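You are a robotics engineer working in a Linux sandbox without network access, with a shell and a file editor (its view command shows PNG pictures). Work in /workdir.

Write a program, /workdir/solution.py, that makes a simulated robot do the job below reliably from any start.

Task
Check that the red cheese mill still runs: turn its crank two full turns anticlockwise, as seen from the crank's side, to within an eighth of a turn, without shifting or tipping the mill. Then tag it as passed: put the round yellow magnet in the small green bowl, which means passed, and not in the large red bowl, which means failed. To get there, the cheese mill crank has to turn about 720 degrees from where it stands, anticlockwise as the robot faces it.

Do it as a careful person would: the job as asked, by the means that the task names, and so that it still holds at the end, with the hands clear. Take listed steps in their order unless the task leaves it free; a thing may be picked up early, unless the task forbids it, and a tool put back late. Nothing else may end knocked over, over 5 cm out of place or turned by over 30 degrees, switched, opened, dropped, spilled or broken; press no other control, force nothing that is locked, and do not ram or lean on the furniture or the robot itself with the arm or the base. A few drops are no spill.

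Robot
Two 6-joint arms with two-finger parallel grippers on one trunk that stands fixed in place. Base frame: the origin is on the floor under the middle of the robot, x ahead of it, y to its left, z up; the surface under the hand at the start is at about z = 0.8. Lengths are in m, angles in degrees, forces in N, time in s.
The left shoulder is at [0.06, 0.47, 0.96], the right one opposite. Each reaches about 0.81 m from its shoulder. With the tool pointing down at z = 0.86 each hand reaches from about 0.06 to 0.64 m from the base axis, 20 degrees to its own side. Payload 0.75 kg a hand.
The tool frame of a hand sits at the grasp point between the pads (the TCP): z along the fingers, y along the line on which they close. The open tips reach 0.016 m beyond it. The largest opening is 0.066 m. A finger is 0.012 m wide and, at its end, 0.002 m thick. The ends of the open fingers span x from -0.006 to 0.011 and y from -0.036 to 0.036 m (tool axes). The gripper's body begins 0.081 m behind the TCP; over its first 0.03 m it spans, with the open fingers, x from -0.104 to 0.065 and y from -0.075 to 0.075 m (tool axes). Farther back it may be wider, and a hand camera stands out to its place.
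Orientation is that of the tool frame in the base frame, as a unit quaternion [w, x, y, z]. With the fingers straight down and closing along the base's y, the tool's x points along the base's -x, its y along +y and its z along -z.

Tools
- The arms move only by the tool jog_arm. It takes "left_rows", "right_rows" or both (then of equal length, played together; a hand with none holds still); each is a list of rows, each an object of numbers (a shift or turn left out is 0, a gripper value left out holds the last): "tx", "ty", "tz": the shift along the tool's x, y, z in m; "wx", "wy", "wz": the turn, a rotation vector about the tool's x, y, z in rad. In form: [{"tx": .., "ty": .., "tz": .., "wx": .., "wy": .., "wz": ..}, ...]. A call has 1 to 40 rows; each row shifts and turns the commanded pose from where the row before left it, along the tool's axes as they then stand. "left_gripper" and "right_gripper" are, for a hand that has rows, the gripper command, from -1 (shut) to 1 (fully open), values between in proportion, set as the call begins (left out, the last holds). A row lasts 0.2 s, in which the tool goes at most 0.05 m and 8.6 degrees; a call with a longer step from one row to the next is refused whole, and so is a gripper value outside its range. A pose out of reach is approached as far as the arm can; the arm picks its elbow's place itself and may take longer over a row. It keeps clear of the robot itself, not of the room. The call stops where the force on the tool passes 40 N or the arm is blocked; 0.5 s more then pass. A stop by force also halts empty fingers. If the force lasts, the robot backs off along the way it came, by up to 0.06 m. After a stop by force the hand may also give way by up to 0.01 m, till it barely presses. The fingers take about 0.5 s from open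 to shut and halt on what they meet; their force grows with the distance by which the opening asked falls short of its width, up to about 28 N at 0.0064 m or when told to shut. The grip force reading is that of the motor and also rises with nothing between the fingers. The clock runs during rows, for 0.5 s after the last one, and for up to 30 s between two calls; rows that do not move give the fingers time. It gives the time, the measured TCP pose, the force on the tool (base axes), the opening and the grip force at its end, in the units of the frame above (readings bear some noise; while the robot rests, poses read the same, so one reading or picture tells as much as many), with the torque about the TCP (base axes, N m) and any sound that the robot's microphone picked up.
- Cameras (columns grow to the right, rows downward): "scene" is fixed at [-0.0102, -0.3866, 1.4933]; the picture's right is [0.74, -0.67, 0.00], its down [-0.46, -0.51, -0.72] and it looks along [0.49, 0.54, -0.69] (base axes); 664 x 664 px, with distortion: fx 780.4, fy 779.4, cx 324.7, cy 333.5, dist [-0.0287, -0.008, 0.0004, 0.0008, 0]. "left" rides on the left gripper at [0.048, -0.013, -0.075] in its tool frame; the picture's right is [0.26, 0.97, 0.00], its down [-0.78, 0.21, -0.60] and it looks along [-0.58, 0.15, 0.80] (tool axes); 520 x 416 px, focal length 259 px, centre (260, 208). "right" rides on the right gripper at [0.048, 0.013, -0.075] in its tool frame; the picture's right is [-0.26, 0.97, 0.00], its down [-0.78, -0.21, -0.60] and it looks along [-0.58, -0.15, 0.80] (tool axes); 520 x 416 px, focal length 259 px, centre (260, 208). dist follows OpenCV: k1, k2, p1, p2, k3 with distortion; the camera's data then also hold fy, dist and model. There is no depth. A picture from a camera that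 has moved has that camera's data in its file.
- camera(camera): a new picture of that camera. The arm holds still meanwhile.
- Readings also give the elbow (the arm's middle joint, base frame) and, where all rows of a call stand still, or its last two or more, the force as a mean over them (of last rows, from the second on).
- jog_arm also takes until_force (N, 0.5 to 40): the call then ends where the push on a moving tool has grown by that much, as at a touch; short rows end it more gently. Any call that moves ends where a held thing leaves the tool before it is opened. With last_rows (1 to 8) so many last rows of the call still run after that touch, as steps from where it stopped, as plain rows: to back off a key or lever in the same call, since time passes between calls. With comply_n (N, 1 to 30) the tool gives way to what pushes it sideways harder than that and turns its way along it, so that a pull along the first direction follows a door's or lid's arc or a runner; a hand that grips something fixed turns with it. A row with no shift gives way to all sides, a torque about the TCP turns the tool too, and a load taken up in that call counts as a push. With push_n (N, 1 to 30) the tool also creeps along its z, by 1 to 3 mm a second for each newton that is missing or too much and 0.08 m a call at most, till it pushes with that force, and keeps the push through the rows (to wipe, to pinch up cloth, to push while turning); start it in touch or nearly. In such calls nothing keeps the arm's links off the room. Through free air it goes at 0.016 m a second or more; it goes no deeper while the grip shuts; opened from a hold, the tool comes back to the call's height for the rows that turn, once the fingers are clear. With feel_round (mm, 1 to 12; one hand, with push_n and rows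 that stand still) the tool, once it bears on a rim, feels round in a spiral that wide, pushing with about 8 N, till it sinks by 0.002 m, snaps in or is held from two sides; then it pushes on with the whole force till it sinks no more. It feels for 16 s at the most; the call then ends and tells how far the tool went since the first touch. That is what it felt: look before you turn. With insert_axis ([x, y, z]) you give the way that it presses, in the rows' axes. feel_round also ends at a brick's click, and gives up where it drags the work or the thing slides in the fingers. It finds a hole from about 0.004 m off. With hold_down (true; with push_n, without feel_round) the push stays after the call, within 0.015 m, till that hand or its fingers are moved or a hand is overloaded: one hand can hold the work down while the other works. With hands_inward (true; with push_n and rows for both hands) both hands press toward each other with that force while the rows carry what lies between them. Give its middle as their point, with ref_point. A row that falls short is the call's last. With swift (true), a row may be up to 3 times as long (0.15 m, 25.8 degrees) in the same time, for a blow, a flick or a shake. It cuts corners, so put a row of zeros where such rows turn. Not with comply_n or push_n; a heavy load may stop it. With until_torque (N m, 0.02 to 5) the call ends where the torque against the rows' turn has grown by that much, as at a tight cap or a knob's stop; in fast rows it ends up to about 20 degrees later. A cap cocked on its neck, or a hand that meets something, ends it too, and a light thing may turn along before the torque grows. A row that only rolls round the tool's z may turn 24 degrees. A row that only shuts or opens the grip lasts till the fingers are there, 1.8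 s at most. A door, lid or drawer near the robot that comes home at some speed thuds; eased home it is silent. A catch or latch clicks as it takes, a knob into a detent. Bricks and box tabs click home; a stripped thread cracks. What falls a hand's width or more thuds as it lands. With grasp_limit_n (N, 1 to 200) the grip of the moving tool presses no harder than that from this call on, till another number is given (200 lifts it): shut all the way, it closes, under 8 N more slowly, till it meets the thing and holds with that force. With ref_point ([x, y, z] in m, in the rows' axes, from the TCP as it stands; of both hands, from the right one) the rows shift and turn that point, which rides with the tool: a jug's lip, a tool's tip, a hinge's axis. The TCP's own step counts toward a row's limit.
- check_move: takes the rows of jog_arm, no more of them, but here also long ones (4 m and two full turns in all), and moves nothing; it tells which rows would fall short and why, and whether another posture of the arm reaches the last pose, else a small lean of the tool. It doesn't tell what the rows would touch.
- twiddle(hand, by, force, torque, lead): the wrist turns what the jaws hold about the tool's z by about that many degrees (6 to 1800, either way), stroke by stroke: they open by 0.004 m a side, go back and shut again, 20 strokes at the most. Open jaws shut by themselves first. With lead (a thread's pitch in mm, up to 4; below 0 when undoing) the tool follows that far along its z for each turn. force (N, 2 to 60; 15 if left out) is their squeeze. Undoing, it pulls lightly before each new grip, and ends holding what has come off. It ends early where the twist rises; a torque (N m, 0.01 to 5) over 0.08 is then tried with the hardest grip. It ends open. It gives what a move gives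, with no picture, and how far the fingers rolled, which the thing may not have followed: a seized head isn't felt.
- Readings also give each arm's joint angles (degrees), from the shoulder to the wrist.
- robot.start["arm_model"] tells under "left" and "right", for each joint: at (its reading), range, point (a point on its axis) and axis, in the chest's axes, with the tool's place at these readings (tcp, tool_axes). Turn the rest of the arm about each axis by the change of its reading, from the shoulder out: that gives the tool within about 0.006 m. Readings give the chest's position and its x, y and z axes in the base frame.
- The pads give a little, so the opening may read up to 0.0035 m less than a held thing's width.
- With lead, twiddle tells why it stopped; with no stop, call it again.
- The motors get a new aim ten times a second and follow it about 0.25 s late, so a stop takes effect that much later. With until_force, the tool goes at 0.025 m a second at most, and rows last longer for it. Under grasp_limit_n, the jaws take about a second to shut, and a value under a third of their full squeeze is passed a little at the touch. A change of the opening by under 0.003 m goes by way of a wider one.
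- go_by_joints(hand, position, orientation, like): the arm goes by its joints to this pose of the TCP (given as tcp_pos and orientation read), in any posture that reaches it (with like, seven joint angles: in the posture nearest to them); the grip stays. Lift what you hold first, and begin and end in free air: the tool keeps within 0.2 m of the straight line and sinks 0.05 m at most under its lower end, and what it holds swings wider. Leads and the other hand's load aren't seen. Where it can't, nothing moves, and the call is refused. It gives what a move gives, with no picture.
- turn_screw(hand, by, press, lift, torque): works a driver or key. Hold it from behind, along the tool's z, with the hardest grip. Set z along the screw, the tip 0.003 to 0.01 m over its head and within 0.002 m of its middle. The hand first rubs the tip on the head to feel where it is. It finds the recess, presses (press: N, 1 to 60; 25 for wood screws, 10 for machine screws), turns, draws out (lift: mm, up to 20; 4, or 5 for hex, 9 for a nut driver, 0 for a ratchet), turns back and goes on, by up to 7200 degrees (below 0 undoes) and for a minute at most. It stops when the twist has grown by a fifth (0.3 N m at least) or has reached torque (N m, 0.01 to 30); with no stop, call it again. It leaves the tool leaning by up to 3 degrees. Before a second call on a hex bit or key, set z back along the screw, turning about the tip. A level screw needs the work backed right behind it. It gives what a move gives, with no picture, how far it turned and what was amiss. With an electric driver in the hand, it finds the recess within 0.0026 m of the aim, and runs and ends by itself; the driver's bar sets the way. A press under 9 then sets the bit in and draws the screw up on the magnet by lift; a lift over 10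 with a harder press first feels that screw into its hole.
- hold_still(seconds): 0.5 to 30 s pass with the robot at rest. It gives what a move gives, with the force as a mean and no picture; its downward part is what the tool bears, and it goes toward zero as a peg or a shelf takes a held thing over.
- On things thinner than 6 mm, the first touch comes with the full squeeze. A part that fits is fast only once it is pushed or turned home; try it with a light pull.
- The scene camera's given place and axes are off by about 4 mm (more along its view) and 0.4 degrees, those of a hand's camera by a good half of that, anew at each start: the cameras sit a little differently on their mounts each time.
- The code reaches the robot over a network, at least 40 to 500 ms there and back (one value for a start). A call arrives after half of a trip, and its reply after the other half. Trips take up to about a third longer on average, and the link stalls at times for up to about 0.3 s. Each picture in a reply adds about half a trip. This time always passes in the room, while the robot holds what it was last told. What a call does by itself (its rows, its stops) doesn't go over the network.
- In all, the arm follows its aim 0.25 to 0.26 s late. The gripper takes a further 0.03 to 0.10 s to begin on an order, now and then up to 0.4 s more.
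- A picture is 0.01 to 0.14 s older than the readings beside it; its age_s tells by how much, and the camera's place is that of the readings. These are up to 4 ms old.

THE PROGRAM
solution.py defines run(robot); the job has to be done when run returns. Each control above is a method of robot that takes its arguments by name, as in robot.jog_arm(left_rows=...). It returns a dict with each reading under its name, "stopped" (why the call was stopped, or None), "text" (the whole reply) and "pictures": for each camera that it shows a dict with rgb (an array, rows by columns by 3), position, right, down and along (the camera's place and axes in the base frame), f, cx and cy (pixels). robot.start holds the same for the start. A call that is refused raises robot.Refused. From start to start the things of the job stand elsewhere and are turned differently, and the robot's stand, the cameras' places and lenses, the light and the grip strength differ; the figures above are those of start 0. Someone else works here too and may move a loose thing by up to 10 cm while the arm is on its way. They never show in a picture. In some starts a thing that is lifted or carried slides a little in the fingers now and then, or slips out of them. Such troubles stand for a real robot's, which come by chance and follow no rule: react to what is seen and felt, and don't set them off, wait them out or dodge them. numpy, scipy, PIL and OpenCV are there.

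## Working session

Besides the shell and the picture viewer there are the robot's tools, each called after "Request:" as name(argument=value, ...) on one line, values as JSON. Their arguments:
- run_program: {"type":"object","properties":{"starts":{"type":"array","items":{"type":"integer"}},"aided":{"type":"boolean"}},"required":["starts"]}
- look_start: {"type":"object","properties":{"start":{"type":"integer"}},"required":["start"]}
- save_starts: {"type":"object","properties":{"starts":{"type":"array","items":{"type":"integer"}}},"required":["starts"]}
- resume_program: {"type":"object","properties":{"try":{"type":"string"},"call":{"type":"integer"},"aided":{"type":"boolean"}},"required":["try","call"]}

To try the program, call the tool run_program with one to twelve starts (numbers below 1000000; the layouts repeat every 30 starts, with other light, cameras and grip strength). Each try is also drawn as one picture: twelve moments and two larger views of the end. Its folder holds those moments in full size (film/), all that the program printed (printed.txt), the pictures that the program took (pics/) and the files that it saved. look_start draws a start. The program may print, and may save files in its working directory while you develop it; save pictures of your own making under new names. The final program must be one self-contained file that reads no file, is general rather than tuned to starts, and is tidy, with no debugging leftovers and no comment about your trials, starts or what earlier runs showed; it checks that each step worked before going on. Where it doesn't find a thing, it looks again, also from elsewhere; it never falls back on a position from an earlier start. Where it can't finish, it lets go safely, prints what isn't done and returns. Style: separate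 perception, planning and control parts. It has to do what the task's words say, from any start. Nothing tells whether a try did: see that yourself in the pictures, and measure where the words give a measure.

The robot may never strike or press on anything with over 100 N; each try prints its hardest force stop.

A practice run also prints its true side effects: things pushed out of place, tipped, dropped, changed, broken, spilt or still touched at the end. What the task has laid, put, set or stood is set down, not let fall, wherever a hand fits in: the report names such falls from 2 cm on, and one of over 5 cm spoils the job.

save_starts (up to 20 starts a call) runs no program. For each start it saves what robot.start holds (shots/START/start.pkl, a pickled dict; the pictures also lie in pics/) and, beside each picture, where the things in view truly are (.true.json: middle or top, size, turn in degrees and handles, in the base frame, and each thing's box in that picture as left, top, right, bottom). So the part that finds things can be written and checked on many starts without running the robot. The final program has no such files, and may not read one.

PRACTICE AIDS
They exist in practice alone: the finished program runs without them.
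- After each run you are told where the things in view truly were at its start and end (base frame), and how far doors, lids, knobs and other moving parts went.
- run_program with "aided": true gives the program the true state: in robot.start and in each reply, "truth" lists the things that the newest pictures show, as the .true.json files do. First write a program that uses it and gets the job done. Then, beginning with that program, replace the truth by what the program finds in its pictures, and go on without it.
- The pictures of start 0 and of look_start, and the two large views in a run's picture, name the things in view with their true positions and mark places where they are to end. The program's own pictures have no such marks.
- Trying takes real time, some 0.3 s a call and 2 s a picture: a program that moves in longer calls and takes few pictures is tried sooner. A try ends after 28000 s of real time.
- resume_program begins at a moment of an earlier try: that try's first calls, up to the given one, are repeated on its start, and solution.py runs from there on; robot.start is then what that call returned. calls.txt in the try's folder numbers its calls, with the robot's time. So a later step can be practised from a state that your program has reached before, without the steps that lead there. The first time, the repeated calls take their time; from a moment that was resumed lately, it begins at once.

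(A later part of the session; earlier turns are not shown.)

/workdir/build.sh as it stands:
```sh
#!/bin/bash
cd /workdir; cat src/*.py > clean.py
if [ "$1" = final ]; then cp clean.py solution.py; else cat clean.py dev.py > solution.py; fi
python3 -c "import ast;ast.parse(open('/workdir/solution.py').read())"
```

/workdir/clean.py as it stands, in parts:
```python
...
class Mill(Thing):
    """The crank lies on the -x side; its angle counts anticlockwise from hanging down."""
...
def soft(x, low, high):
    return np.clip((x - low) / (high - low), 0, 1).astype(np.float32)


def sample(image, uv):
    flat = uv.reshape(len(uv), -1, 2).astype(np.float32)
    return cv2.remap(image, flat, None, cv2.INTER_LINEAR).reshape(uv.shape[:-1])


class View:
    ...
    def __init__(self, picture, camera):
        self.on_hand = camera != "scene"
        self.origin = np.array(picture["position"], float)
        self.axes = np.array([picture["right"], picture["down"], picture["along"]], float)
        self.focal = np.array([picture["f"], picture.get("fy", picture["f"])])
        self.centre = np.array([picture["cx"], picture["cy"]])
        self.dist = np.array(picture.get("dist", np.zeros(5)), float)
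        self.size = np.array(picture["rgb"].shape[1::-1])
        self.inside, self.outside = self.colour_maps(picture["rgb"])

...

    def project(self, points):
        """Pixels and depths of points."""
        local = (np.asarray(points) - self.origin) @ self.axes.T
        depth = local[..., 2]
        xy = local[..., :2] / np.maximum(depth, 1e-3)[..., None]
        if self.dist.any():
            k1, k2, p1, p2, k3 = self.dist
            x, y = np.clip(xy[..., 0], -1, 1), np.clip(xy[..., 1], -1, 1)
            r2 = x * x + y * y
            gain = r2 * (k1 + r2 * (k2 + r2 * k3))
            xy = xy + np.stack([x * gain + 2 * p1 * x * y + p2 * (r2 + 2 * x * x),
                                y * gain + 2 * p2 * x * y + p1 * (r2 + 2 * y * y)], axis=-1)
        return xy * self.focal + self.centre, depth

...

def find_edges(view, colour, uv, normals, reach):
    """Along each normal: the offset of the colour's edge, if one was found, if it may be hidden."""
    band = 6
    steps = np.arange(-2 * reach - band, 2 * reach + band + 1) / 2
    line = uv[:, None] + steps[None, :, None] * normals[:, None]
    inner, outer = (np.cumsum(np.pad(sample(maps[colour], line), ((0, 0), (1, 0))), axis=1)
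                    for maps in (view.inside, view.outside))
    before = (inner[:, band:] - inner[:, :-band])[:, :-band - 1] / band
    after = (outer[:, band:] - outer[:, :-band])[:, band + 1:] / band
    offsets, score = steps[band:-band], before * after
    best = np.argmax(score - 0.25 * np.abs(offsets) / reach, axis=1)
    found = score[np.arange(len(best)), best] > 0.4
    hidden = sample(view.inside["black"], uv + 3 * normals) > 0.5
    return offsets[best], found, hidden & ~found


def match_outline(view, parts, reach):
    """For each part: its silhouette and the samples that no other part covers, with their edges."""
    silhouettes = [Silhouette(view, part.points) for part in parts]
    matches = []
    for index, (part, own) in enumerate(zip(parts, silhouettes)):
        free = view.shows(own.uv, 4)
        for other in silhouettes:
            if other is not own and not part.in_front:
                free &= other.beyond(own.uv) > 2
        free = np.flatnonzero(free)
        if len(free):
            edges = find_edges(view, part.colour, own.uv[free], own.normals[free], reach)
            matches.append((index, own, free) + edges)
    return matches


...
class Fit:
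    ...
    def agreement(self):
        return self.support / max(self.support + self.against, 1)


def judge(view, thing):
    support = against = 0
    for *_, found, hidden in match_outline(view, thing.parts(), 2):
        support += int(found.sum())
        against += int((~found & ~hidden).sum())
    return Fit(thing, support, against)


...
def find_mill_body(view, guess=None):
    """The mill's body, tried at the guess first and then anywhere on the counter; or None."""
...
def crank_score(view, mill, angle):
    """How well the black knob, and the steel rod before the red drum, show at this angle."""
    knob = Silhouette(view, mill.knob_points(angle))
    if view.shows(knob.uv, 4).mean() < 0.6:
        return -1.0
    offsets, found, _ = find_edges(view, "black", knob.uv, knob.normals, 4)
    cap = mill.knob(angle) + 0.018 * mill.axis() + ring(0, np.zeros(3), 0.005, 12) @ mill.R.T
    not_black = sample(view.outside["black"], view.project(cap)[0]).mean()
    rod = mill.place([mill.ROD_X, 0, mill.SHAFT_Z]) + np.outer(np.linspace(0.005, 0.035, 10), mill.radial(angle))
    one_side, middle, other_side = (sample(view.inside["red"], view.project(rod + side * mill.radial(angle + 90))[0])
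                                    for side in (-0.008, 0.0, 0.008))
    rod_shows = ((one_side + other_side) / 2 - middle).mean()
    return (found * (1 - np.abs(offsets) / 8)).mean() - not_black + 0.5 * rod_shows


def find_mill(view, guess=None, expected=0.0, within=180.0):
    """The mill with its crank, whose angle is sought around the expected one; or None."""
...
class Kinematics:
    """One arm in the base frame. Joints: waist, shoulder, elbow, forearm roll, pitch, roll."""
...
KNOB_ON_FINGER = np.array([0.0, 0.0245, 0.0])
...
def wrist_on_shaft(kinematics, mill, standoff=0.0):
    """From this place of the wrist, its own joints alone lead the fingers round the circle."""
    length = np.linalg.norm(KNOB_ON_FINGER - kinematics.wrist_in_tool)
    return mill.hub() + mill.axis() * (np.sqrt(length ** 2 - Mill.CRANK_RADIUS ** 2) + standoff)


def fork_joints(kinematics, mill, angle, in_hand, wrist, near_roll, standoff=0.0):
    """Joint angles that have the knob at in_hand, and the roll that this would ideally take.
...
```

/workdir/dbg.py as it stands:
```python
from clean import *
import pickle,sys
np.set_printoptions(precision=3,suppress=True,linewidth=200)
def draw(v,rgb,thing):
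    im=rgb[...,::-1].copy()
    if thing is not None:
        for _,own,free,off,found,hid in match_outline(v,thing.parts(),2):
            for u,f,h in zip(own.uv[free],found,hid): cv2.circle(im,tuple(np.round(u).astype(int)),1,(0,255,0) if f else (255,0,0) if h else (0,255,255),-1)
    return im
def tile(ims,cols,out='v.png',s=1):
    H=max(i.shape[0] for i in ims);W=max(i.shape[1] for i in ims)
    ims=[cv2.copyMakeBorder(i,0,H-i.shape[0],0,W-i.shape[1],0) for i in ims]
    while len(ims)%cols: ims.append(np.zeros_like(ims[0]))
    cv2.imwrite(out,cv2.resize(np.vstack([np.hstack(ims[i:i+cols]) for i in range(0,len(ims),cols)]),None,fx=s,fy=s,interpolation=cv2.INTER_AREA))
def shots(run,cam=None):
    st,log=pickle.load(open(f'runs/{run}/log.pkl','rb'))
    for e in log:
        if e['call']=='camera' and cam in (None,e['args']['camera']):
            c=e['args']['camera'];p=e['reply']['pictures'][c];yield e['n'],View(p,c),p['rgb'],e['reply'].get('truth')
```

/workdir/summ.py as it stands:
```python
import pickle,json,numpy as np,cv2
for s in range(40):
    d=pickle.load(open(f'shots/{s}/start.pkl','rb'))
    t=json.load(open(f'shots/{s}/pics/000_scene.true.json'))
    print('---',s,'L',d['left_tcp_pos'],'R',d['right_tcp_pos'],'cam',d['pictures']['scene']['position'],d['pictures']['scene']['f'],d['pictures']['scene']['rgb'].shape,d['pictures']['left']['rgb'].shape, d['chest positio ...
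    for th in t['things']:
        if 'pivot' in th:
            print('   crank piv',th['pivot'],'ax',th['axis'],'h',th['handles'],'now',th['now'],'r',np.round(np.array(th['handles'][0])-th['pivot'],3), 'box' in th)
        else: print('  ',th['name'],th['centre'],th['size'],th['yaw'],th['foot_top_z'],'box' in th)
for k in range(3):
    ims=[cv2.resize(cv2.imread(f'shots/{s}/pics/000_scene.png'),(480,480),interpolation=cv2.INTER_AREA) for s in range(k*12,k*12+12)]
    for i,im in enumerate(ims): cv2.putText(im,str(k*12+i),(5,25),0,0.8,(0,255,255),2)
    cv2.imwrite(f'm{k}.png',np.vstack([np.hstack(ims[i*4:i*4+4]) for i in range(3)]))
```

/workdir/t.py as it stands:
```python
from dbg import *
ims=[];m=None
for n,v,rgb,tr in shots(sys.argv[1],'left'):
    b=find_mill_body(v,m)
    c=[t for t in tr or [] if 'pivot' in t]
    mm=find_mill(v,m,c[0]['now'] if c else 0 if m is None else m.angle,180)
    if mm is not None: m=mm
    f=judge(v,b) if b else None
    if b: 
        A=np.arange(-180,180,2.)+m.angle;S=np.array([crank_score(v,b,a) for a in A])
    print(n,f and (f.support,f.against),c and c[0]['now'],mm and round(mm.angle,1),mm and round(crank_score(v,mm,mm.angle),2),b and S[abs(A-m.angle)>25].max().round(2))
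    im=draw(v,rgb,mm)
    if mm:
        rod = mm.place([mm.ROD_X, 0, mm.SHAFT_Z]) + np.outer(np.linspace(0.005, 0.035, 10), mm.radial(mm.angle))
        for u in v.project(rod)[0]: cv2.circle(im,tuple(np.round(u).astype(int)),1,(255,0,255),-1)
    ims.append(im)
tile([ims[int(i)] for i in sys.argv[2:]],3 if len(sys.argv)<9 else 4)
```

```bash
cd /workdir; for s in 5 14 29; do echo == $s; cut -c1-135 runs/010_start$s/notes.txt | sed 's/ok=1 //; s/\[0.6[01]\+9\?, //; s/, 0.923\]//' ; done
```

```text
== 5
#5 t=13 exp 0 seen -0.7 true -0.0 knob [-45.  -7. 273.] wrist [-254.    5.  102.] roll -52 (0.144, 180.0, 0)
#7 t=17 exp -1 seen -0.6 true -0.0 knob [-26.  -1.  63.] wrist [-67.   2. -10.] roll -37 (0.144, 180.0, 0)
#9 t=20 exp -1 seen -0.3 true -0.0 knob [-11.  -0.  45.] wrist [-46.   1.  -2.] roll -38 (0.144, 180.0, 0)
#11 t=23 exp -0 seen 0.6 true -0.0 knob [-4.  1. -1.] wrist [ 0. -3. -8.] roll -41 (0.144, 180.0, 0)
#13 t=28 exp 31 seen 31.6 true 34.1 knob [ 2. 19. -3.] wrist [  1.   2. -15.] roll 3 (0.144, -180.0, 0)
#15 t=31 exp 62 seen 67.9 true 69.2 knob [ 0. 18. -4.] wrist [  3.  -2. -14.] roll 39 (0.143, -180.0, 0)
#17 t=34 exp 98 seen 104.2 true 104.4 knob [-3. 17. -2.] wrist [  3.  -5. -12.] roll 74 (0.143, -180.0, 0)
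#19 t=38 exp 134 seen 137.2 true 139.3 knob [-8. 19.  1.] wrist [  2.  -9. -14.] roll 107 (0.143, 180.0, 0)
#21 t=42 exp 167 seen 166.3 true 173.3 knob [ 5. 24. -0.] wrist [ 1. -2. -3.] roll 138 (0.144, 180.0, 0)
#23 t=45 exp 196 seen 201.4 true 203.0 knob [-7. 20.  1.] wrist [ 0. -3. -4.] roll 165 (0.144, 180.0, 0)
#25 t=47 exp 206 seen 215.6 true 212.3 knob [-8. 16.  4.] wrist [ 1. -7. -9.] roll 171 (0.144, 180.0, 0)
#28 t=53 exp 216 seen 209.6 true 212.5 knob [-32.  23.  60.] wrist [-63. -11.   4.] roll 173 (0.144, 180.0, 0)
#32 t=74 exp 210 seen 209.2 true 212.5 knob [-26.  -3.  63.] wrist [-65.  -1.   2.] roll -170 (0.144, 180.0, 0)
#34 t=77 exp 209 seen 209.4 true 212.5 knob [-20.  -3.  44.] wrist [-45.  -0.   1.] roll -171 (0.144, 180.0, 0)
#36 t=80 exp 209 seen 209.1 true 212.5 knob [-3.  0.  2.] wrist [-1. -1. -0.] roll -171 (0.144, 180.0, 0)
#38 t=84 exp 239 seen 244.0 true 243.9 knob [-3. 20. -2.] wrist [ 1. 10. -4.] roll -155 (0.144, 180.0, 0)
#40 t=87 exp 274 seen 279.8 true 279.3 knob [-0. 18. -4.] wrist [ 2. 11. -4.] roll -123 (0.144, 180.0, 0)
#42 t=90 exp 310 seen 315.2 true 314.7 knob [ 3. 18. -5.] wrist [ 3. 12. -4.] roll -89 (0.144, 180.0, 0)
#44 t=94 exp 345 seen 351.3 true 350.5 knob [ 4. 17. -5.] wrist [ 4. 13. -7.] roll -48 (0.144, 180.0, 0)
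#46 t=97 exp 381 seen 386.8 true 386.9 knob [ 3. 17. -4.] wrist [ 5. 15. -9.] roll -3 (0.143, 180.0, 0)
#48 t=100 exp 417 seen 420.6 true 421.2 knob [-2. 18.  0.] wrist [-1. -2. -3.] roll 32 (0.143, 180.0, 0)
#50 t=103 exp 451 seen 458.6 true 459.1 knob [-5. 19. -0.] wrist [-1. -5. -2.] roll 67 (0.143, 180.0, 0)
#52 t=108 exp 489 seen 493.1 true 495.0 knob [-8. 20.  0.] wrist [ -1. -10.  -2.] roll 101 (0.143, 180.0, 0)
#54 t=112 exp 523 seen 527.6 true 527.7 knob [-9. 20.  0.] wrist [ -1. -11.   3.] roll 132 (0.143, 180.0, 0)
#56 t=116 exp 558 seen 559.6 true 560.7 knob [-7. 19.  1.] wrist [ -0. -14.   7.] roll 163 (0.143, 180.0, 0)
#58 t=118 exp 565 seen 559.2 true 567.3 knob [-7. 28.  1.] wrist [ 0. -6. -3.] roll 171 (0.144, 180.0, 0)
#61 t=124 exp 559 seen 565.2 true 567.4 knob [-31.  22.  59.] wrist [-62. -10.   6.] roll 172 (0.144, 180.0, 0)
#65 t=145 exp 565 seen 565.3 true 567.4 knob [-29.  -6.  62.] wrist [-65.   1.   5.] roll -170 (0.144, 180.0, 0)
#67 t=147 exp 565 seen 565.7 true 567.4 knob [-22.  -5.  43.] wrist [-45.   2.   3.] roll -171 (0.144, 180.0, 0)
#69 t=150 exp 566 seen 562.8 true 567.4 knob [-3.  0.  0.] wrist [ 2. -8.  3.] roll -171 (0.144, 180.0, 0)
#71 t=154 exp 593 seen 600.8 true 600.5 knob [-4. 18. -4.] wrist [ 3.  6. -2.] roll -163 (0.144, 180.0, 0)
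#73 t=158 exp 631 seen 634.8 true 636.9 knob [-0. 18. -3.] wrist [3. 2. 4.] roll -128 (0.143, 180.0, 0)
#75 t=161 exp 665 seen 670.7 true 671.2 knob [ 1. 18. -6.] wrist [5. 8. 1.] roll -95 (0.143, 180.0, 0)
#77 t=165 exp 701 seen 708.0 true 707.5 knob [ 1. 17. -6.] wrist [ 5. 10. -4.] roll -55 (0.143, 180.0, 0)
#79 t=168 exp 719 seen 725.5 true 724.9 knob [ 2. 17. -6.] wrist [ 6.  9. -5.] roll -32 (0.143, 180.0, 0)
#82 t=173 exp 726 seen 724.6 true 725.3 knob [-15.  19.  55.] wrist [-56.  23.  -5.] roll -27 (0.143, 180.0, 0)
cpu 15.150462309999998
== 14
#5 t=12 exp 0 seen 1.9 true -0.0 knob [-37.  16. 277.] wrist [-256.  -16.  105.] roll -53 (0.144, 180.0, 0)
#7 t=16 exp 2 seen 1.4 true -0.0 knob [-34.  -7.  62.] wrist [-68.  11. -19.] roll -29 (0.144, 180.0, 0)
#9 t=18 exp 1 seen 0.9 true -0.0 knob [-14.  -3.  41.] wrist [-43.   3.  -6.] roll -33 (0.144, 180.0, 0)
#11 t=21 exp 1 seen 0.5 true -0.0 knob [ 0. -3. -0.] wrist [ 1.  3. -4.] roll -38 (0.144, 180.0, 0)
#13 t=25 exp 31 seen 28.0 true 33.2 knob [ 3. 22. -1.] wrist [  1.  14. -13.] roll 5 (0.144, -180.0, 0)
#15 t=28 exp 58 seen 61.0 true 62.7 knob [ 1. 23. -4.] wrist [  3. -12.   5.] roll 32 (0.143, -180.0, 0)
#17 t=30 exp 91 seen 98.0 true 98.8 knob [-3. 21. -6.] wrist [  3. -15.  10.] roll 66 (0.143, -180.0, 0)
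#19 t=34 exp 128 seen 131.1 true 133.2 knob [-2. 21.  1.] wrist [-0.  1. -1.] roll 104 (0.144, 180.0, 0)
#21 t=36 exp 161 seen 167.7 true 167.7 knob [-5. 21. -0.] wrist [0. 4. 2.] roll 135 (0.144, 180.0, 0)
#23 t=39 exp 198 seen 200.0 true 202.7 knob [-4. 21. -1.] wrist [-0. -2.  4.] roll 167 (0.144, 180.0, 0)
#25 t=41 exp 205 seen 214.0 true 211.3 knob [-4. 16.  2.] wrist [-1. -5.  2.] roll 171 (0.144, 180.0, 0)
#28 t=46 exp 214 seen 208.4 true 211.4 knob [-24.  22.  59.] wrist [-63.  -7.  11.] roll 173 (0.144, 180.0, 0)
#32 t=67 exp 208 seen 208.1 true 211.4 knob [-25.   1.  63.] wrist [-64.   0.  -2.] roll -170 (0.144, 180.0, 0)
#34 t=69 exp 208 seen 206.4 true 211.4 knob [-19.   0.  41.] wrist [-42.  -3.   2.] roll -171 (0.144, 180.0, 0)
#36 t=72 exp 206 seen 204.2 true 211.4 knob [-6.  4.  0.] wrist [ 1. -2.  1.] roll -171 (0.144, 180.0, 0)
#38 t=76 exp 234 seen 240.1 true 240.0 knob [-1. 22. -5.] wrist [ 2. 17. -7.] roll -157 (0.144, 180.0, 0)
#40 t=78 exp 270 seen 276.2 true 276.6 knob [ 4. 21. -0.] wrist [ 2. -4. -1.] roll -129 (0.144, 180.0, 0)
#42 t=81 exp 306 seen 311.6 true 311.3 knob [ 4. 21. -3.] wrist [ 3. -2. -4.] roll -95 (0.144, 180.0, 0)
#44 t=84 exp 342 seen 346.2 true 345.7 knob [ 6. 21. -4.] wrist [ 3. -4. -5.] roll -56 (0.144, 180.0, 0)
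#46 t=87 exp 376 seen 379.4 true 379.6 knob [ 5. 22. -6.] wrist [ 4. -6. -5.] roll -15 (0.143, 180.0, 0)
#48 t=90 exp 409 seen 412.9 true 414.3 knob [ 1. 21. -5.] wrist [ 3. -6. -7.] roll 25 (0.143, 180.0, 0)
#50 t=92 exp 443 seen 448.9 true 448.8 knob [-1. 21. -5.] wrist [ 3. -9. -2.] roll 61 (0.143, 180.0, 0)
#52 t=95 exp 479 seen 482.1 true 484.2 knob [-2. 20. -4.] wrist [ 3. -9. -4.] roll 94 (0.143, 180.0, 0)
#54 t=98 exp 512 seen 517.5 true 519.1 knob [-4. 20. -3.] wrist [  3. -11.  -2.] roll 124 (0.144, 180.0, 0)
#56 t=101 exp 547 seen 552.4 true 553.4 knob [-5. 20. -1.] wrist [ 2. -8.  1.] roll 156 (0.144, 180.0, 0)
#58 t=103 exp 567 seen 572.3 true 574.9 knob [-3. 21. -1.] wrist [  3. -13.   2.] roll 171 (0.144, 180.0, 0)
#61 t=108 exp 572 seen 572.2 true 575.0 knob [-23.  26.  59.] wrist [-61. -18.   8.] roll 173 (0.144, 180.0, 0)
#65 t=129 exp 572 seen 571.2 true 575.0 knob [-26.   2.  63.] wrist [-65.  -2.  -0.] roll -170 (0.144, 180.0, 0)
#67 t=131 exp 571 seen 570.0 true 575.0 knob [-19.   1.  42.] wrist [-43.  -1.   2.] roll -171 (0.144, 180.0, 0)
#69 t=134 exp 570 seen 569.4 true 575.0 knob [-4.  2. -1.] wrist [ 3. -1. -0.] roll -171 (0.144, 180.0, 0)
#71 t=138 exp 599 seen 607.6 true 607.5 knob [-3. 22. -4.] wrist [  2.  16. -10.] roll -153 (0.144, 180.0, 0)
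#73 t=141 exp 638 seen 640.7 true 641.3 knob [ 4. 21. -1.] wrist [ 2. -0. -1.] roll -122 (0.144, 180.0, 0)
#75 t=144 exp 671 seen 627.3 true 675.2 knob [-7. 70. -8.] wrist [  3. -16.  -2.] roll -90 (0.143, 180.0, 0)
#78 t=148 exp 627 seen 677.5 true 675.6 knob [-11.  18.  62.] wrist [-62.  -0.   4.] roll -85 (0.144, 180.0, 0)
#80 t=150 exp 678 seen 676.7 true 675.6 knob [-11.  -0.  64.] wrist [-65.   2.   3.] roll -79 (0.144, 180.0, 0)
#82 t=152 exp 677 seen 676.3 true 675.6 knob [-9. -0. 44.] wrist [-45.   1.  -1.] roll -81 (0.144, 180.0, 0)
#84 t=155 exp 676 seen 677.3 true 675.6 knob [ 1. -0.  0.] wrist [ 0.  1. -4.] roll -84 (0.144, 180.0, 0)
#86 t=159 exp 707 seen 710.9 true 710.0 knob [ 8. 21. -3.] wrist [ 2.  1. -3.] roll -48 (0.143, 180.0, 0)
#88 t=161 exp 721 seen 725.4 true 725.4 knob [ 7. 21. -3.] wrist [ 3.  3. -2.] roll -31 (0.143, 180.0, 0)
#91 t=166 exp 725 seen 726.2 true 725.7 knob [-7. 25. 60.] wrist [-61.   6.   1.] roll -27 (0.143, 180.0, 0)
cpu 17.038427641
== 29
#5 t=12 exp 0 seen 0.2 true -0.0 knob [-45.   4. 267.] wrist [-247.   -1.  104.] roll -53 (0.144, 180.0, 0)
#7 t=15 exp 0 seen 0.5 true -0.0 knob [-22.  -7.  62.] wrist [-64.   8.  -4.] roll -38 (0.144, 180.0, 0)
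#9 t=17 exp 1 seen 1.3 true -0.0 knob [-16.   1.  42.] wrist [-45.  -1.  -7.] roll -38 (0.144, 180.0, 0)
#11 t=20 exp 1 seen 0.9 true -0.0 knob [-5.  1.  0.] wrist [-1.  0. -9.] roll -40 (0.144, 180.0, 0)
#13 t=24 exp 31 seen 26.6 true 28.7 knob [-3. 21. -3.] wrist [  1.   8. -15.] roll 2 (0.144, -180.0, 0)
#15 t=27 exp 57 seen 47.6 true 48.8 knob [-9. 23. -2.] wrist [ -1.  -4. -10.] roll 28 (0.144, 180.0, 0)
#17 t=30 exp 78 seen 82.7 true 83.5 knob [-9. 23. -2.] wrist [ -2. -14.  -9.] roll 51 (0.144, 179.0, 0)
#19 t=34 exp 113 seen 109.4 true 110.5 knob [-7. 21. -2.] wrist [ 0. -8. -4.] roll 86 (0.144, 178.0, 0)
#21 t=38 exp 139 seen 145.0 true 146.1 knob [-7. 21. -2.] wrist [  2. -10.  -2.] roll 110 (0.144, 177.0, 0)
#23 t=41 exp 175 seen 178.7 true 178.5 knob [-9. 22. -2.] wrist [  3. -12.   0.] roll 142 (0.144, 177.0, 0)
#25 t=45 exp 209 seen 198.6 true 208.3 knob [-9. 33. -1.] wrist [  4. -19.  -4.] roll 171 (0.144, 177.0, 0)
#28 t=50 exp 199 seen 206.0 true 208.6 knob [-37.  24.  55.] wrist [-58. -28.  18.] roll 173 (0.144, 177.0, 0)
#32 t=70 exp 206 seen 204.8 true 208.6 knob [-27.  -3.  64.] wrist [-67.  -5.   7.] roll -170 (0.144, 177.0, 0)
#34 t=72 exp 205 seen 204.7 true 208.6 knob [-21.  -2.  44.] wrist [-46.   1.   2.] roll -171 (0.144, 177.0, 0)
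#36 t=75 exp 205 seen 203.4 true 208.6 knob [-4.  1.  1.] wrist [ 1. -1.  1.] roll -171 (0.144, 177.0, 0)
#38 t=78 exp 233 seen 238.6 true 238.7 knob [-6. 22. -4.] wrist [ 2. 14. -4.] roll -160 (0.144, 177.0, 0)
#40 t=82 exp 269 seen 267.9 true 270.8 knob [-3. 21. -5.] wrist [ 2. 14.  4.] roll -128 (0.144, 177.0, 0)
#42 t=85 exp 298 seen 304.4 true 304.2 knob [ 1. 19. -8.] wrist [ 5. 15. -2.] roll -100 (0.144, 177.0, 0)
#44 t=88 exp 334 seen 338.4 true 338.0 knob [ 1. 19. -0.] wrist [ 1.  1. -1.] roll -64 (0.144, 177.0, 0)
#46 t=91 exp 368 seen 372.8 true 373.5 knob [ 1. 19. -1.] wrist [ 1.  4. -2.] roll -23 (0.144, 177.0, 0)
#48 t=93 exp 403 seen 404.7 true 405.2 knob [-2. 20. -1.] wrist [ 1.  4. -5.] roll 19 (0.144, 177.0, 0)
#50 t=96 exp 435 seen 437.0 true 437.8 knob [-4. 21.  0.] wrist [ 0.  2. -8.] roll 53 (0.144, 177.0, 0)
#52 t=99 exp 467 seen 469.7 true 470.5 knob [-6. 21.  1.] wrist [ 0.  1. -9.] roll 84 (0.144, 177.0, 0)
#54 t=102 exp 500 seen 497.8 true 499.3 knob [-10.  23.   3.] wrist [ -1.  -3. -10.] roll 113 (0.144, 177.0, 0)
#56 t=106 exp 528 seen 530.4 true 530.4 knob [-8. 22.  2.] wrist [ 1. -5. -9.] roll 139 (0.144, 177.0, 0)
#58 t=110 exp 560 seen 555.2 true 563.0 knob [-6. 31.  4.] wrist [  2.  -9. -16.] roll 168 (0.144, 177.0, 0)
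#60 t=112 exp 570 seen 575.3 true 574.5 knob [-6. 18.  2.] wrist [ -1. -11.   9.] roll 171 (0.144, 177.0, 0)
#63 t=116 exp 575 seen 570.7 true 575.1 knob [-25.  25.  57.] wrist [-61. -16.  21.] roll 173 (0.144, 177.0, 0)
#67 t=137 exp 571 seen 570.5 true 575.1 knob [-25.  -1.  64.] wrist [-67.  -0.   2.] roll -171 (0.144, 177.0, 0)
#69 t=139 exp 571 seen 570.2 true 575.1 knob [-19.   0.  45.] wrist [-47.   1.   1.] roll -171 (0.144, 177.0, 0)
#71 t=141 exp 570 seen 570.8 true 575.1 knob [-4.  2.  2.] wrist [-0.  3. -3.] roll -171 (0.144, 177.0, 0)
#73 t=144 exp 601 seen 603.7 true 604.2 knob [-6. 22. -3.] wrist [ 1. 15. -7.] roll -152 (0.144, 177.0, 0)
#75 t=148 exp 634 seen 637.3 true 638.9 knob [ 0. 20.  0.] wrist [ 1. -1.  3.] roll -126 (0.144, 177.0, 0)
#77 t=151 exp 667 seen 673.0 true 672.3 knob [ 3. 19. -2.] wrist [ 3. -1. -1.] roll -93 (0.144, 177.0, 0)
#79 t=153 exp 703 seen 708.0 true 707.5 knob [ 2. 19. -2.] wrist [ 2.  1. -0.] roll -55 (0.144, 177.0, 0)
#81 t=156 exp 721 seen 724.1 true 723.7 knob [ 2. 19. -2.] wrist [ 3.  2. -0.] roll -34 (0.144, 177.0, 0)
#84 t=160 exp 724 seen 725.1 true 724.9 knob [-19.  19.  60.] wrist [-61.  11.  -0.] roll -28 (0.144, 177.0, 0)
cpu 15.495132342000002
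```

```bash
cd /workdir; python3 t.py 010_start3 5 6 7 8 9 10; tail -3 runs/010_start3/calls.txt; python3 - <<'E'
import pickle
st,log=pickle.load(open('/workdir/runs/010_start3/log.pkl','rb'))
print(log[-1]['reply']['text']); print(st['arm_model']['left']['range'])
E
```

```text
5 (181, 14) -0.0 -1.4 1.16 0.28
7 (201, 6) -0.0 -0.4 1.34 0.39
9 (211, 7) -0.0 -0.0 1.14 0.16
11 (237, 18) -0.0 0.4 1.11 0.47
13 (204, 40) 31.5 28.5 0.89 0.21
15 (268, 4) 61.1 60.5 0.9 0.19
17 (222, 12) 92.7 92.2 0.84 0.17
19 (214, 9) 125.0 123.8 0.84 0.25
21 (196, 22) 156.8 156.9 0.79 0.12
23 (217, 20) 185.3 184.6 0.73 0.21
25 (214, 22) 207.0 197.1 0.53 0.26
24 48.1 s jog_arm
25 48.5 s camera
26 50.3 s jog_arm
clock: 50.3
left_tcp_pos: [0.4027, 0.1799, 1.0022]
left_orientation: [0.065, 0.549, 0.183, 0.813]
left_wrist_force: [-5.1, 11.7, 5.2]
left_torque: [-0.02, -0.33, 0.18]
left_gripper_width: 0.066
left_gripper_force: 0.0
left_joint angles: [64.5, 31.0, 0.0, 115.5, 69.8, -99.9, 169.7]
left_elbow: [0.147, 0.2847, 1.1862]
right_tcp_pos: [0.2155, -0.3532, 1.0799]
right_orientation: [0.001, 0.001, 1.0, 0.004]
right_wrist_force: [1.9, 1.7, 0.9]
right_torque: [0.0, -0.04, -0.03]
right_gripper_width: 0.0659
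right_gripper_force: 0.0
right_joint angles: [36.5, -31.3, 0.0, 115.1, 0.4, 95.8, 36.6]
right_elbow: [-0.0254, -0.5321, 1.2476]
left joints allow a turn about the tool's z of: [340.0, 0.0]
chest position: [-0.0, 0.0002, 0.9598]
chest axes: [[1.0, 0.0, 0.0], [0.0, 1.0, 0.0], [0.0, 0.0, 1.0]]
[[-175.0, 175.0], [-104.0, 70.0], [0.0, 0.0], [2.0, 178.0], [-175.0, 175.0], [-105.0, 126.0], [-175.0, 175.0]]
```

View /workdir/v.png

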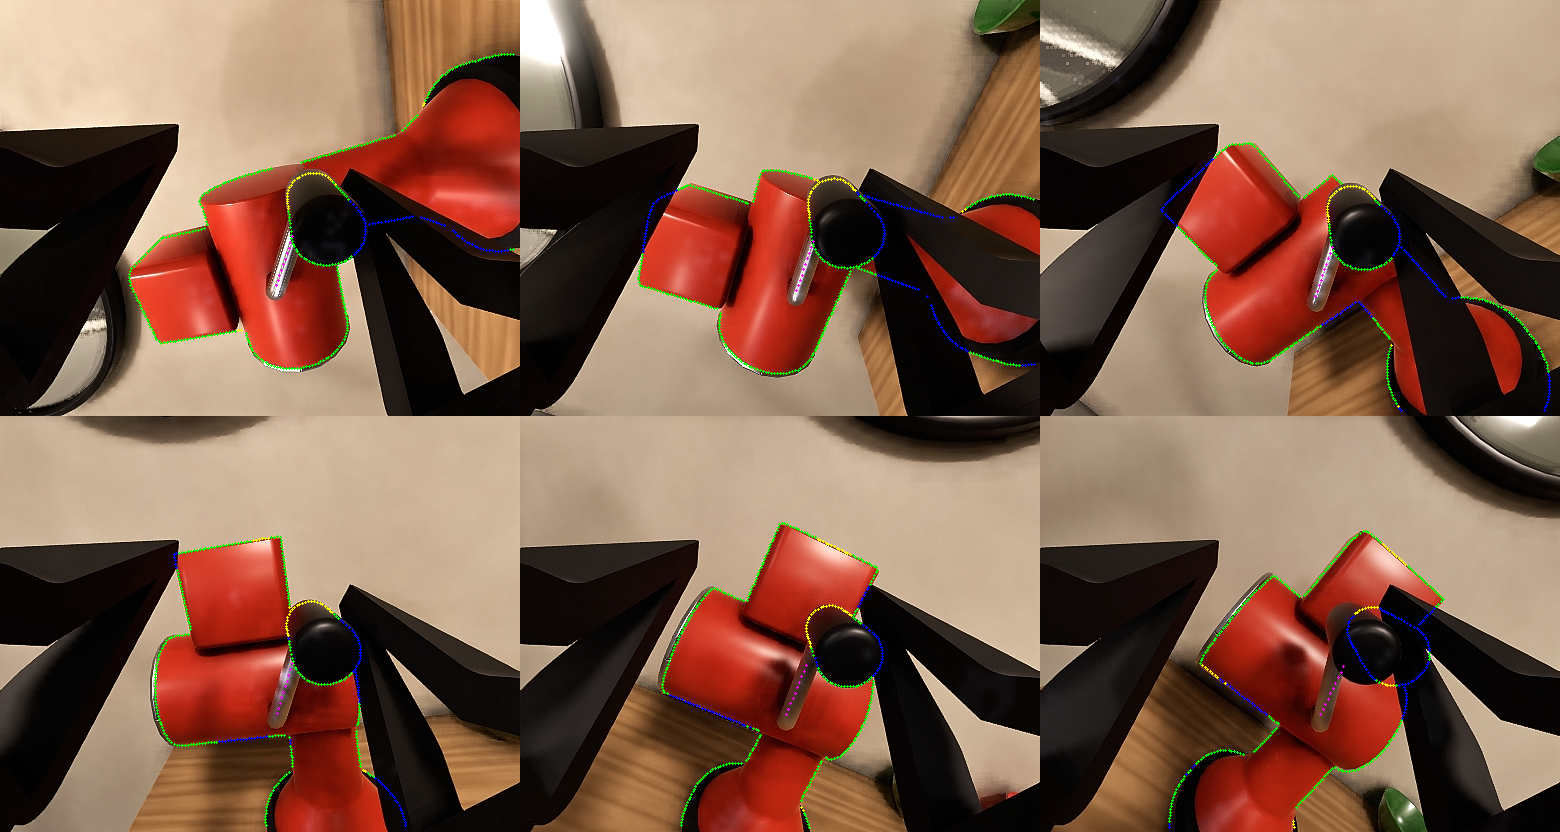

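```bash
cd /workdir && python3 - <<'E'
s=open('src/30_view.py').read()
old=s[s.index("def find_edges"):s.index("def match_outline")]
new='''def find_edges(view, colour, uv, normals, reach):
    """Along each normal: the offset of the colour's edge, if one was found, if it may be hidden."""
    band = 6
    steps = np.arange(-2 * reach - band, 2 * reach + band + 1) / 2
    line = uv[:, None] + steps[None, :, None] * normals[:, None]

    def either_side(image):
        total = np.cumsum(np.pad(sample(image, line), ((0, 0), (1, 0))), axis=1)
        means = (total[:, band:] - total[:, :-band]) / band
        return means[:, :-band - 1], means[:, band + 1:]

    if colour == "black":
        before, after = either_side(view.brightness)
        score = soft((after - before) / (after + before + 0.1), 0.05, 0.25) * soft(-before, -0.65, -0.45)
        score += 0.2 * (after - before)
    else:
        score = either_side(view.inside[colour])[0] * either_side(view.outside[colour])[1]
    offsets = steps[band:-band]
    best = np.argmax(score - 0.25 * np.abs(offsets) / reach, axis=1)
    found = score[np.arange(len(best)), best] > 0.4
    hidden = sample(view.inside["black"], uv + 3 * normals) > 0.5
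    return offsets[best], found, hidden & ~found


'''
s=s.replace(old,new)
old=s[s.index("        self.inside, self.outside = self.colour_maps"):s.index("    def project")]
new='''        self.classify(picture["rgb"])

    def classify(self, rgb):
        """Black may be the robot in front of a thing, so it is outside of no colour."""
        rgb = cv2.GaussianBlur(rgb[..., :3].astype(np.float32), (0, 0), 0.8)
        r, g, b = cv2.split(rgb)
        self.brightness = rgb.max(axis=2) / np.float32(np.percentile(rgb.max(axis=2), 80))
        greenness = (2 * g - r - b) / (r + g + b + 20)
        warmth = (r - g) / (r + g + 12)
        self.inside = {
            "red": soft(-greenness, 0.09, 0.19) * soft(self.brightness, 0.12, 0.25),
            "yellow": soft(greenness, 0.08, 0.15) * soft(warmth, -0.02, 0.02),
            "green": soft(greenness, 0.08, 0.16) * soft(-warmth, 0.0, 0.06),
        }
        lit = np.maximum(soft(self.brightness, 0.2, 0.36), self.inside["red"])
        self.outside = {colour: lit * (1 - share) for colour, share in self.inside.items()}
        self.inside["black"] = 1 - lit

'''
s=s.replace(old,new)
open('src/30_view.py','w').write(s)
s=open('src/40_find.py').read()
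s=s.replace('''not_black = sample(view.outside["black"], view.project(cap)[0]).mean()''','''not_black = soft(np.median(sample(view.brightness, view.project(cap)[0])), 0.35, 0.7)''')
open('src/40_find.py','w').write(s)
E
./build.sh; cat > t3.py <<'E'
from dbg import *
from multiprocessing import Pool
def f(run):
    out=[];m=None
    for n,v,rgb,tr in shots(run,'left'):
        c=[t for t in tr or [] if 'pivot' in t]
        if not c: continue
        b=find_mill_body(v,m);mm=find_mill(v,m,c[0]['now'],60)
        if mm is None: out.append((run,n,c[0]['now'],99,0,0,0));continue
        m=mm;A=np.arange(-60,60,2.)+m.angle;S=np.array([crank_score(v,b,a) for a in A])
        out.append((run,n,c[0]['now'],m.angle-c[0]['now'],crank_score(v,m,m.angle),S[abs(A-m.angle)>14].max(),judge(v,b).agreement()))
    return out
R=sum(Pool(6).map(f,sys.argv[1:]),[])
a=np.array([r[2:] for r in R]);print(len(a),'err',np.percentile(a[:,1],[0,5,50,95,100]),'score',np.percentile(a[:,2],[0,5,50]),'second',np.percentile(a[:,3],[50,95,100]),'agree',np.percentile(a[:,4],[0,5,50]))
for r in R:
    if abs(r[3]+1)>3.5 or r[4]<0.7 or r[4]-r[5]<0.25 or r[6]<0.72: print(r[:2],np.array(r[2:]))
E
nproc; time python3 t3.py 009_start3 010_start3 010_start5 010_start14 010_start29
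cat > t4.py <<'E'
from dbg import *
st=pickle.load(open('shots/0/start.pkl','rb'));K=Kinematics(st,'left')
import clean
K.allows=lambda q,margin=0: True
for x in (0.48,0.51,0.56,0.61,0.66):
  for y in (0.05,0.1,0.15,0.2,0.25):
    m=Mill(np.array([x,y,0.8]),np.eye(3));o=[]
    for so in (0,0.065):
        Q=np.array([fork_joints(K,m,a,KNOB_ON_FINGER,wrist_on_shaft(K,m,so),-25,so)[0] for a in range(0,360,10)])
        o+=[Q[:,4].min(),Q[:,3].max(),Q[:,0].max()]
    print(x,y,np.round(o))
E
python3 t4.py; python3 summ.py | head -50
```

```text
2
166 err [-6.253 -4.257 -0.115  1.632  3.837] score [0.933 1.032 1.28 ] second [0.375 0.602 0.938] agree [0.778 0.83  0.93 ]
('010_start5', 40) [279.3     2.629   1.162   0.481   0.795]
('010_start14', 5) [-0.     3.837  1.473 -0.112  0.931]
('010_start14', 34) [211.4    -5.814   1.349   0.268   0.917]
('010_start14', 67) [575.     -5.794   1.353   0.177   0.934]
('010_start14', 75) [675.2     2.304   1.008   0.842   0.958]
('010_start29', 67) [575.1    -6.253   1.387   0.093   0.934]
('010_start29', 69) [575.1    -4.557   1.397   0.055   0.934]
0.48 0.05 [ -95.   96.   72. -102.  101.   80.]
0.48 0.1 [ -96.   93.   69. -101.   99.   79.]
0.48 0.15 [ -96.   89.   66. -102.   97.   77.]
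0.48 0.2 [ -96.   84.   63. -102.   95.   74.]
0.48 0.25 [ -97.   78.   58. -103.   91.   71.]
0.51 0.05 [-93.  94.  68. -99.  99.  76.]
0.51 0.1 [-93.  90.  65. -99.  96.  74.]
0.51 0.15 [-93.  86.  62. -99.  93.  72.]
0.51 0.2 [-93.  80.  58. -99.  89.  69.]
0.51 0.25 [ -94.   74.   52. -100.   85.   64.]
0.56 0.05 [-88.  91.  62. -94.  95.  70.]
0.56 0.1 [-88.  86.  59. -95.  91.  67.]
0.56 0.15 [-88.  81.  55. -95.  87.  64.]
0.56 0.2 [-88.  75.  51. -95.  82.  60.]
0.56 0.25 [-89.  68.  45. -96.  76.  55.]
0.61 0.05 [-83.  90.  57. -89.  92.  64.]
0.61 0.1 [-83.  84.  54. -90.  87.  61.]
0.61 0.15 [-83.  78.  50. -90.  82.  57.]
0.61 0.2 [-84.  72.  45. -90.  77.  53.]
0.61 0.25 [-84.  65.  39. -91.  70.  47.]
0.66 0.05 [-77.  91.  53. -84.  90.  59.]
0.66 0.1 [-77.  84.  49. -85.  85.  55.]
0.66 0.15 [-77.  77.  45. -85.  79.  51.]
0.66 0.2 [-78.  70.  40. -85.  73.  47.]
0.66 0.25 [-78.  63.  35. -86.  65.  41.]
--- 0 L [0.3331, 0.1194, 0.9935] R [0.3453, -0.2369, 1.087] cam [-0.0102 -0.3866  1.4933] 780.4 (664, 664, 3) (416, 520, 3) [-0.0, -0.0002, 0.9602]
   crank piv [0.46, 0.15, 0.948] ax [-1.0, 0.0, 0.0] h [[0.422, 0.15, 0.888]] now -0.0 r [-0.038  0.    -0.06 ] True
   fridge magnet [0.404, -0.176, 0.804] [0.03, 0.03, 0.009] 76.0 [0.8, 0.809] True
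   ramekin [0.494, -0.135, 0.821] [0.09, 0.086, 0.041] 176.0 [0.8, 0.841] True
   rotary cheese mill [0.51, 0.144, 0.923] [0.116, 0.163, 0.246] -180.0 [0.8, 1.046] True
   mixing bowl [0.49, -0.374, 0.836] [0.17, 0.162, 0.071] 90.0 [0.8, 0.871] True
--- 1 L [0.2798, 0.0772, 1.0705] R [0.301, -0.1876, 1.121] cam [ 0.3145 -0.5598  1.472 ] 744.1 (664, 664, 3) (416, 520, 3) [0.0002, -0.0001, 0.96]
   crank piv [0.51, 0.15, 0.948] ax [-1.0, 0.0, 0.0] h [[0.472, 0.15, 0.888]] now -0.0 r [-0.038  0.    -0.06 ] True
   fridge magnet [0.403, -0.227, 0.804] [0.03, 0.03, 0.009] -14.0 [0.8, 0.809] True
   ramekin [0.52, -0.109, 0.821] [0.09, 0.086, 0.041] 98.0 [0.8, 0.841] True
   rotary cheese mill [0.56, 0.144, 0.923] [0.116, 0.163, 0.246] 180.0 [0.8, 1.046] True
   mixing bowl [0.54, -0.37, 0.836] [0.17, 0.162, 0.071] 90.0 [0.8, 0.871] True
--- 2 L [0.3235, 0.1443, 1.0507] R [0.3392, -0.1017, 0.9935] cam [0.4854 0.4934 1.5325] 872.2 (664, 664, 3) (416, 520, 3) [0.0, -0.0001, 0.9599]
   crank piv [0.46, 0.15, 0.948] ax [-1.0, 0.0, 0.0] h [[0.422, 0.15, 0.888]] now -0.0 r [-0.038  0.    -0.06 ] True
   fridge magnet [0.344, -0.059, 0.804] [0.03, 0.03, 0.009] 55.0 [0.8, 0.809] True
   ramekin [0.505, -0.034, 0.821] [0.09, 0.086, 0.041] 42.0 [0.8, 0.841] True
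   rotary cheese mill [0.51, 0.144, 0.923] [0.116, 0.163, 0.246] 180.0 [0.8, 1.046] True
   mixing bowl [0.563, -0.28, 0.836] [0.17, 0.162, 0.071] 90.0 [0.8, 0.871] True
--- 3 L [0.3329, 0.1194, 0.9936] R [0.3302, -0.1277, 1.045] cam [ 0.4878 -0.6527  1.3774] 790.3 (664, 664, 3) (416, 520, 3) [-0.0, 0.0002, 0.9598]
   crank piv [0.46, 0.15, 0.948] ax [-1.0, 0.0, 0.0] h [[0.422, 0.15, 0.888]] now -0.0 r [-0.038  0.    -0.06 ] True
   fridge magnet [0.436, -0.083, 0.804] [0.03, 0.03, 0.009] -51.0 [0.8, 0.809] True
   ramekin [0.607, -0.106, 0.821] [0.09, 0.086, 0.041] -18.0 [0.8, 0.841] True
   rotary cheese mill [0.51, 0.144, 0.923] [0.116, 0.163, 0.246] -180.0 [0.8, 1.046] True
   mixing bowl [0.56, -0.28, 0.836] [0.17, 0.162, 0.071] 90.0 [0.8, 0.871] True
--- 4 L [0.3394, 0.1018, 1.0284] R [0.3842, -0.2535, 1.0364] cam [0.3838 0.4065 1.5576] 851.9 (664, 664, 3) (416, 520, 3) [0.0, -0.0002, 0.96]
   crank piv [0.51, 0.15, 0.948] ax [-1.0, 0.0, 0.0] h [[0.472, 0.15, 0.888]] now -0.0 r [-0.038  0.    -0.06 ] True
   fridge magnet [0.515, -0.231, 0.804] [0.03, 0.03, 0.009] -8.0 [0.8, 0.809] True
   ramekin [0.579, -0.139, 0.821] [0.09, 0.086, 0.041] 2.0 [0.8, 0.841] True
   rotary cheese mill [0.56, 0.144, 0.923] [0.116, 0.163, 0.246] 180.0 [0.8, 1.046] True
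   mixing bowl [0.54, -0.435, 0.836] [0.17, 0.162, 0.071] 90.0 [0.8, 0.871] True
--- 5 L [0.33, 0.1297, 1.0532] R [0.2666, -0.1143, 1.0684] cam [ 0.3425 -0.5473  1.4066] 773.0 (664, 664, 3) (416, 520, 3) [0.0001, 0.0001, 0.9601]
   crank piv [0.56, 0.15, 0.948] ax [-1.0, 0.0, 0.0] h [[0.522, 0.15, 0.888]] now -0.0 r [-0.038  0.    -0.06 ] True
   fridge magnet [0.438, -0.01, 0.804] [0.03, 0.03, 0.009] 157.0 [0.8, 0.809] True
   ramekin [0.585, -0.004, 0.821] [0.09, 0.086, 0.041] 78.0 [0.8, 0.841] True
   rotary cheese mill [0.61, 0.144, 0.923] [0.116, 0.163, 0.246] 180.0 [0.8, 1.046] True
--- 6 L [0.3363, 0.1111, 1.0404] R [0.3618, -0.2096, 1.0538] cam [ 0.398  -0.6275  1.3875] 727.9 (664, 664, 3) (416, 520, 3) [-0.0, -0.0001, 0.9599]
   crank piv [0.51, 0.15, 0.948] ax [-1.0, 0.0, 0.0] h [[0.472, 0.15, 0.888]] now -0.0 r [-0.038  0.    -0.06 ] True
   fridge magnet [0.381, -0.183, 0.804] [0.03, 0.03, 0.009] -12.0 [0.8, 0.809] True
   ramekin [0.536, -0.079, 0.821] [0.09, 0.086, 0.041] 98.0 [0.8, 0.841] True
   rotary cheese mill [0.56, 0.144, 0.923] [0.116, 0.163, 0.246] -180.0 [0.8, 1.046] True
   mixing bowl [0.54, -0.324, 0.836] [0.17, 0.162, 0.071] 90.0 [0.8, 0.871] True
--- 7 L [0.2834, 0.0603, 1.0598] R [0.3732, -0.2518, 1.026] cam [-0.0991 -0.576   1.8983] 872.2 (664, 664, 3) (416, 520, 3) [-0.0001, -0.0001, 0.9601]
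   crank piv [0.56, 0.1, 0.948] ax [-1.0, 0.0, 0.0] h [[0.522, 0.1, 0.888]] now -0.0 r [-0.038  0.    -0.06 ] True
   fridge magnet [0.407, -0.303, 0.804] [0.03, 0.03, 0.009] -76.0 [0.8, 0.809] True
   ramekin [0.665, -0.254, 0.821] [0.09, 0.086, 0.041] -134.0 [0.8, 0.841] True
   rotary cheese mill [0.61, 0.094, 0.923] [0.116, 0.163, 0.246] 180.0 [0.8, 1.046] True
   mixing bowl [0.59, -0.509, 0.836] [0.17, 0.162, 0.071] 90.0 [0.8, 0.871] True
--- 8 L [0.2863, 0.0457, 1.0645] R [0.3354, -0.2504, 1.0715] cam [ 0.2779 -0.7119  1.4366] 688.8 (664, 664, 3) (416, 520, 3) [0.0001, 0.0001, 0.96]
   crank piv [0.51, 0.1, 0.948] ax [-1.0, 0.0, 0.0] h [[0.472, 0.1, 0.888]] now -0.0 r [-0.038  0.    -0.06 ] True
   fridge magnet [0.419, -0.276, 0.804] [0.03, 0.03, 0.009] -32.0 [0.8, 0.809] True
real	0m58.588s
user	1m51.974s
sys	0m1.150s
Traceback (most recent call last):
  File "/workdir/summ.py", line 9, in <module>
    else: print('  ',th['name'],th['centre'],th['size'],th['yaw'],th['foot_top_z'],'box' in th)
          ~~~~~^^^^^^^^^^^^^^^^^^^^^^^^^^^^^^^^^^^^^^^^^^^^^^^^^^^^^^^^^^^^^^^^^^^^^^^^^^^^^^^^
BrokenPipeError: [Errno 32] Broken pipe
```

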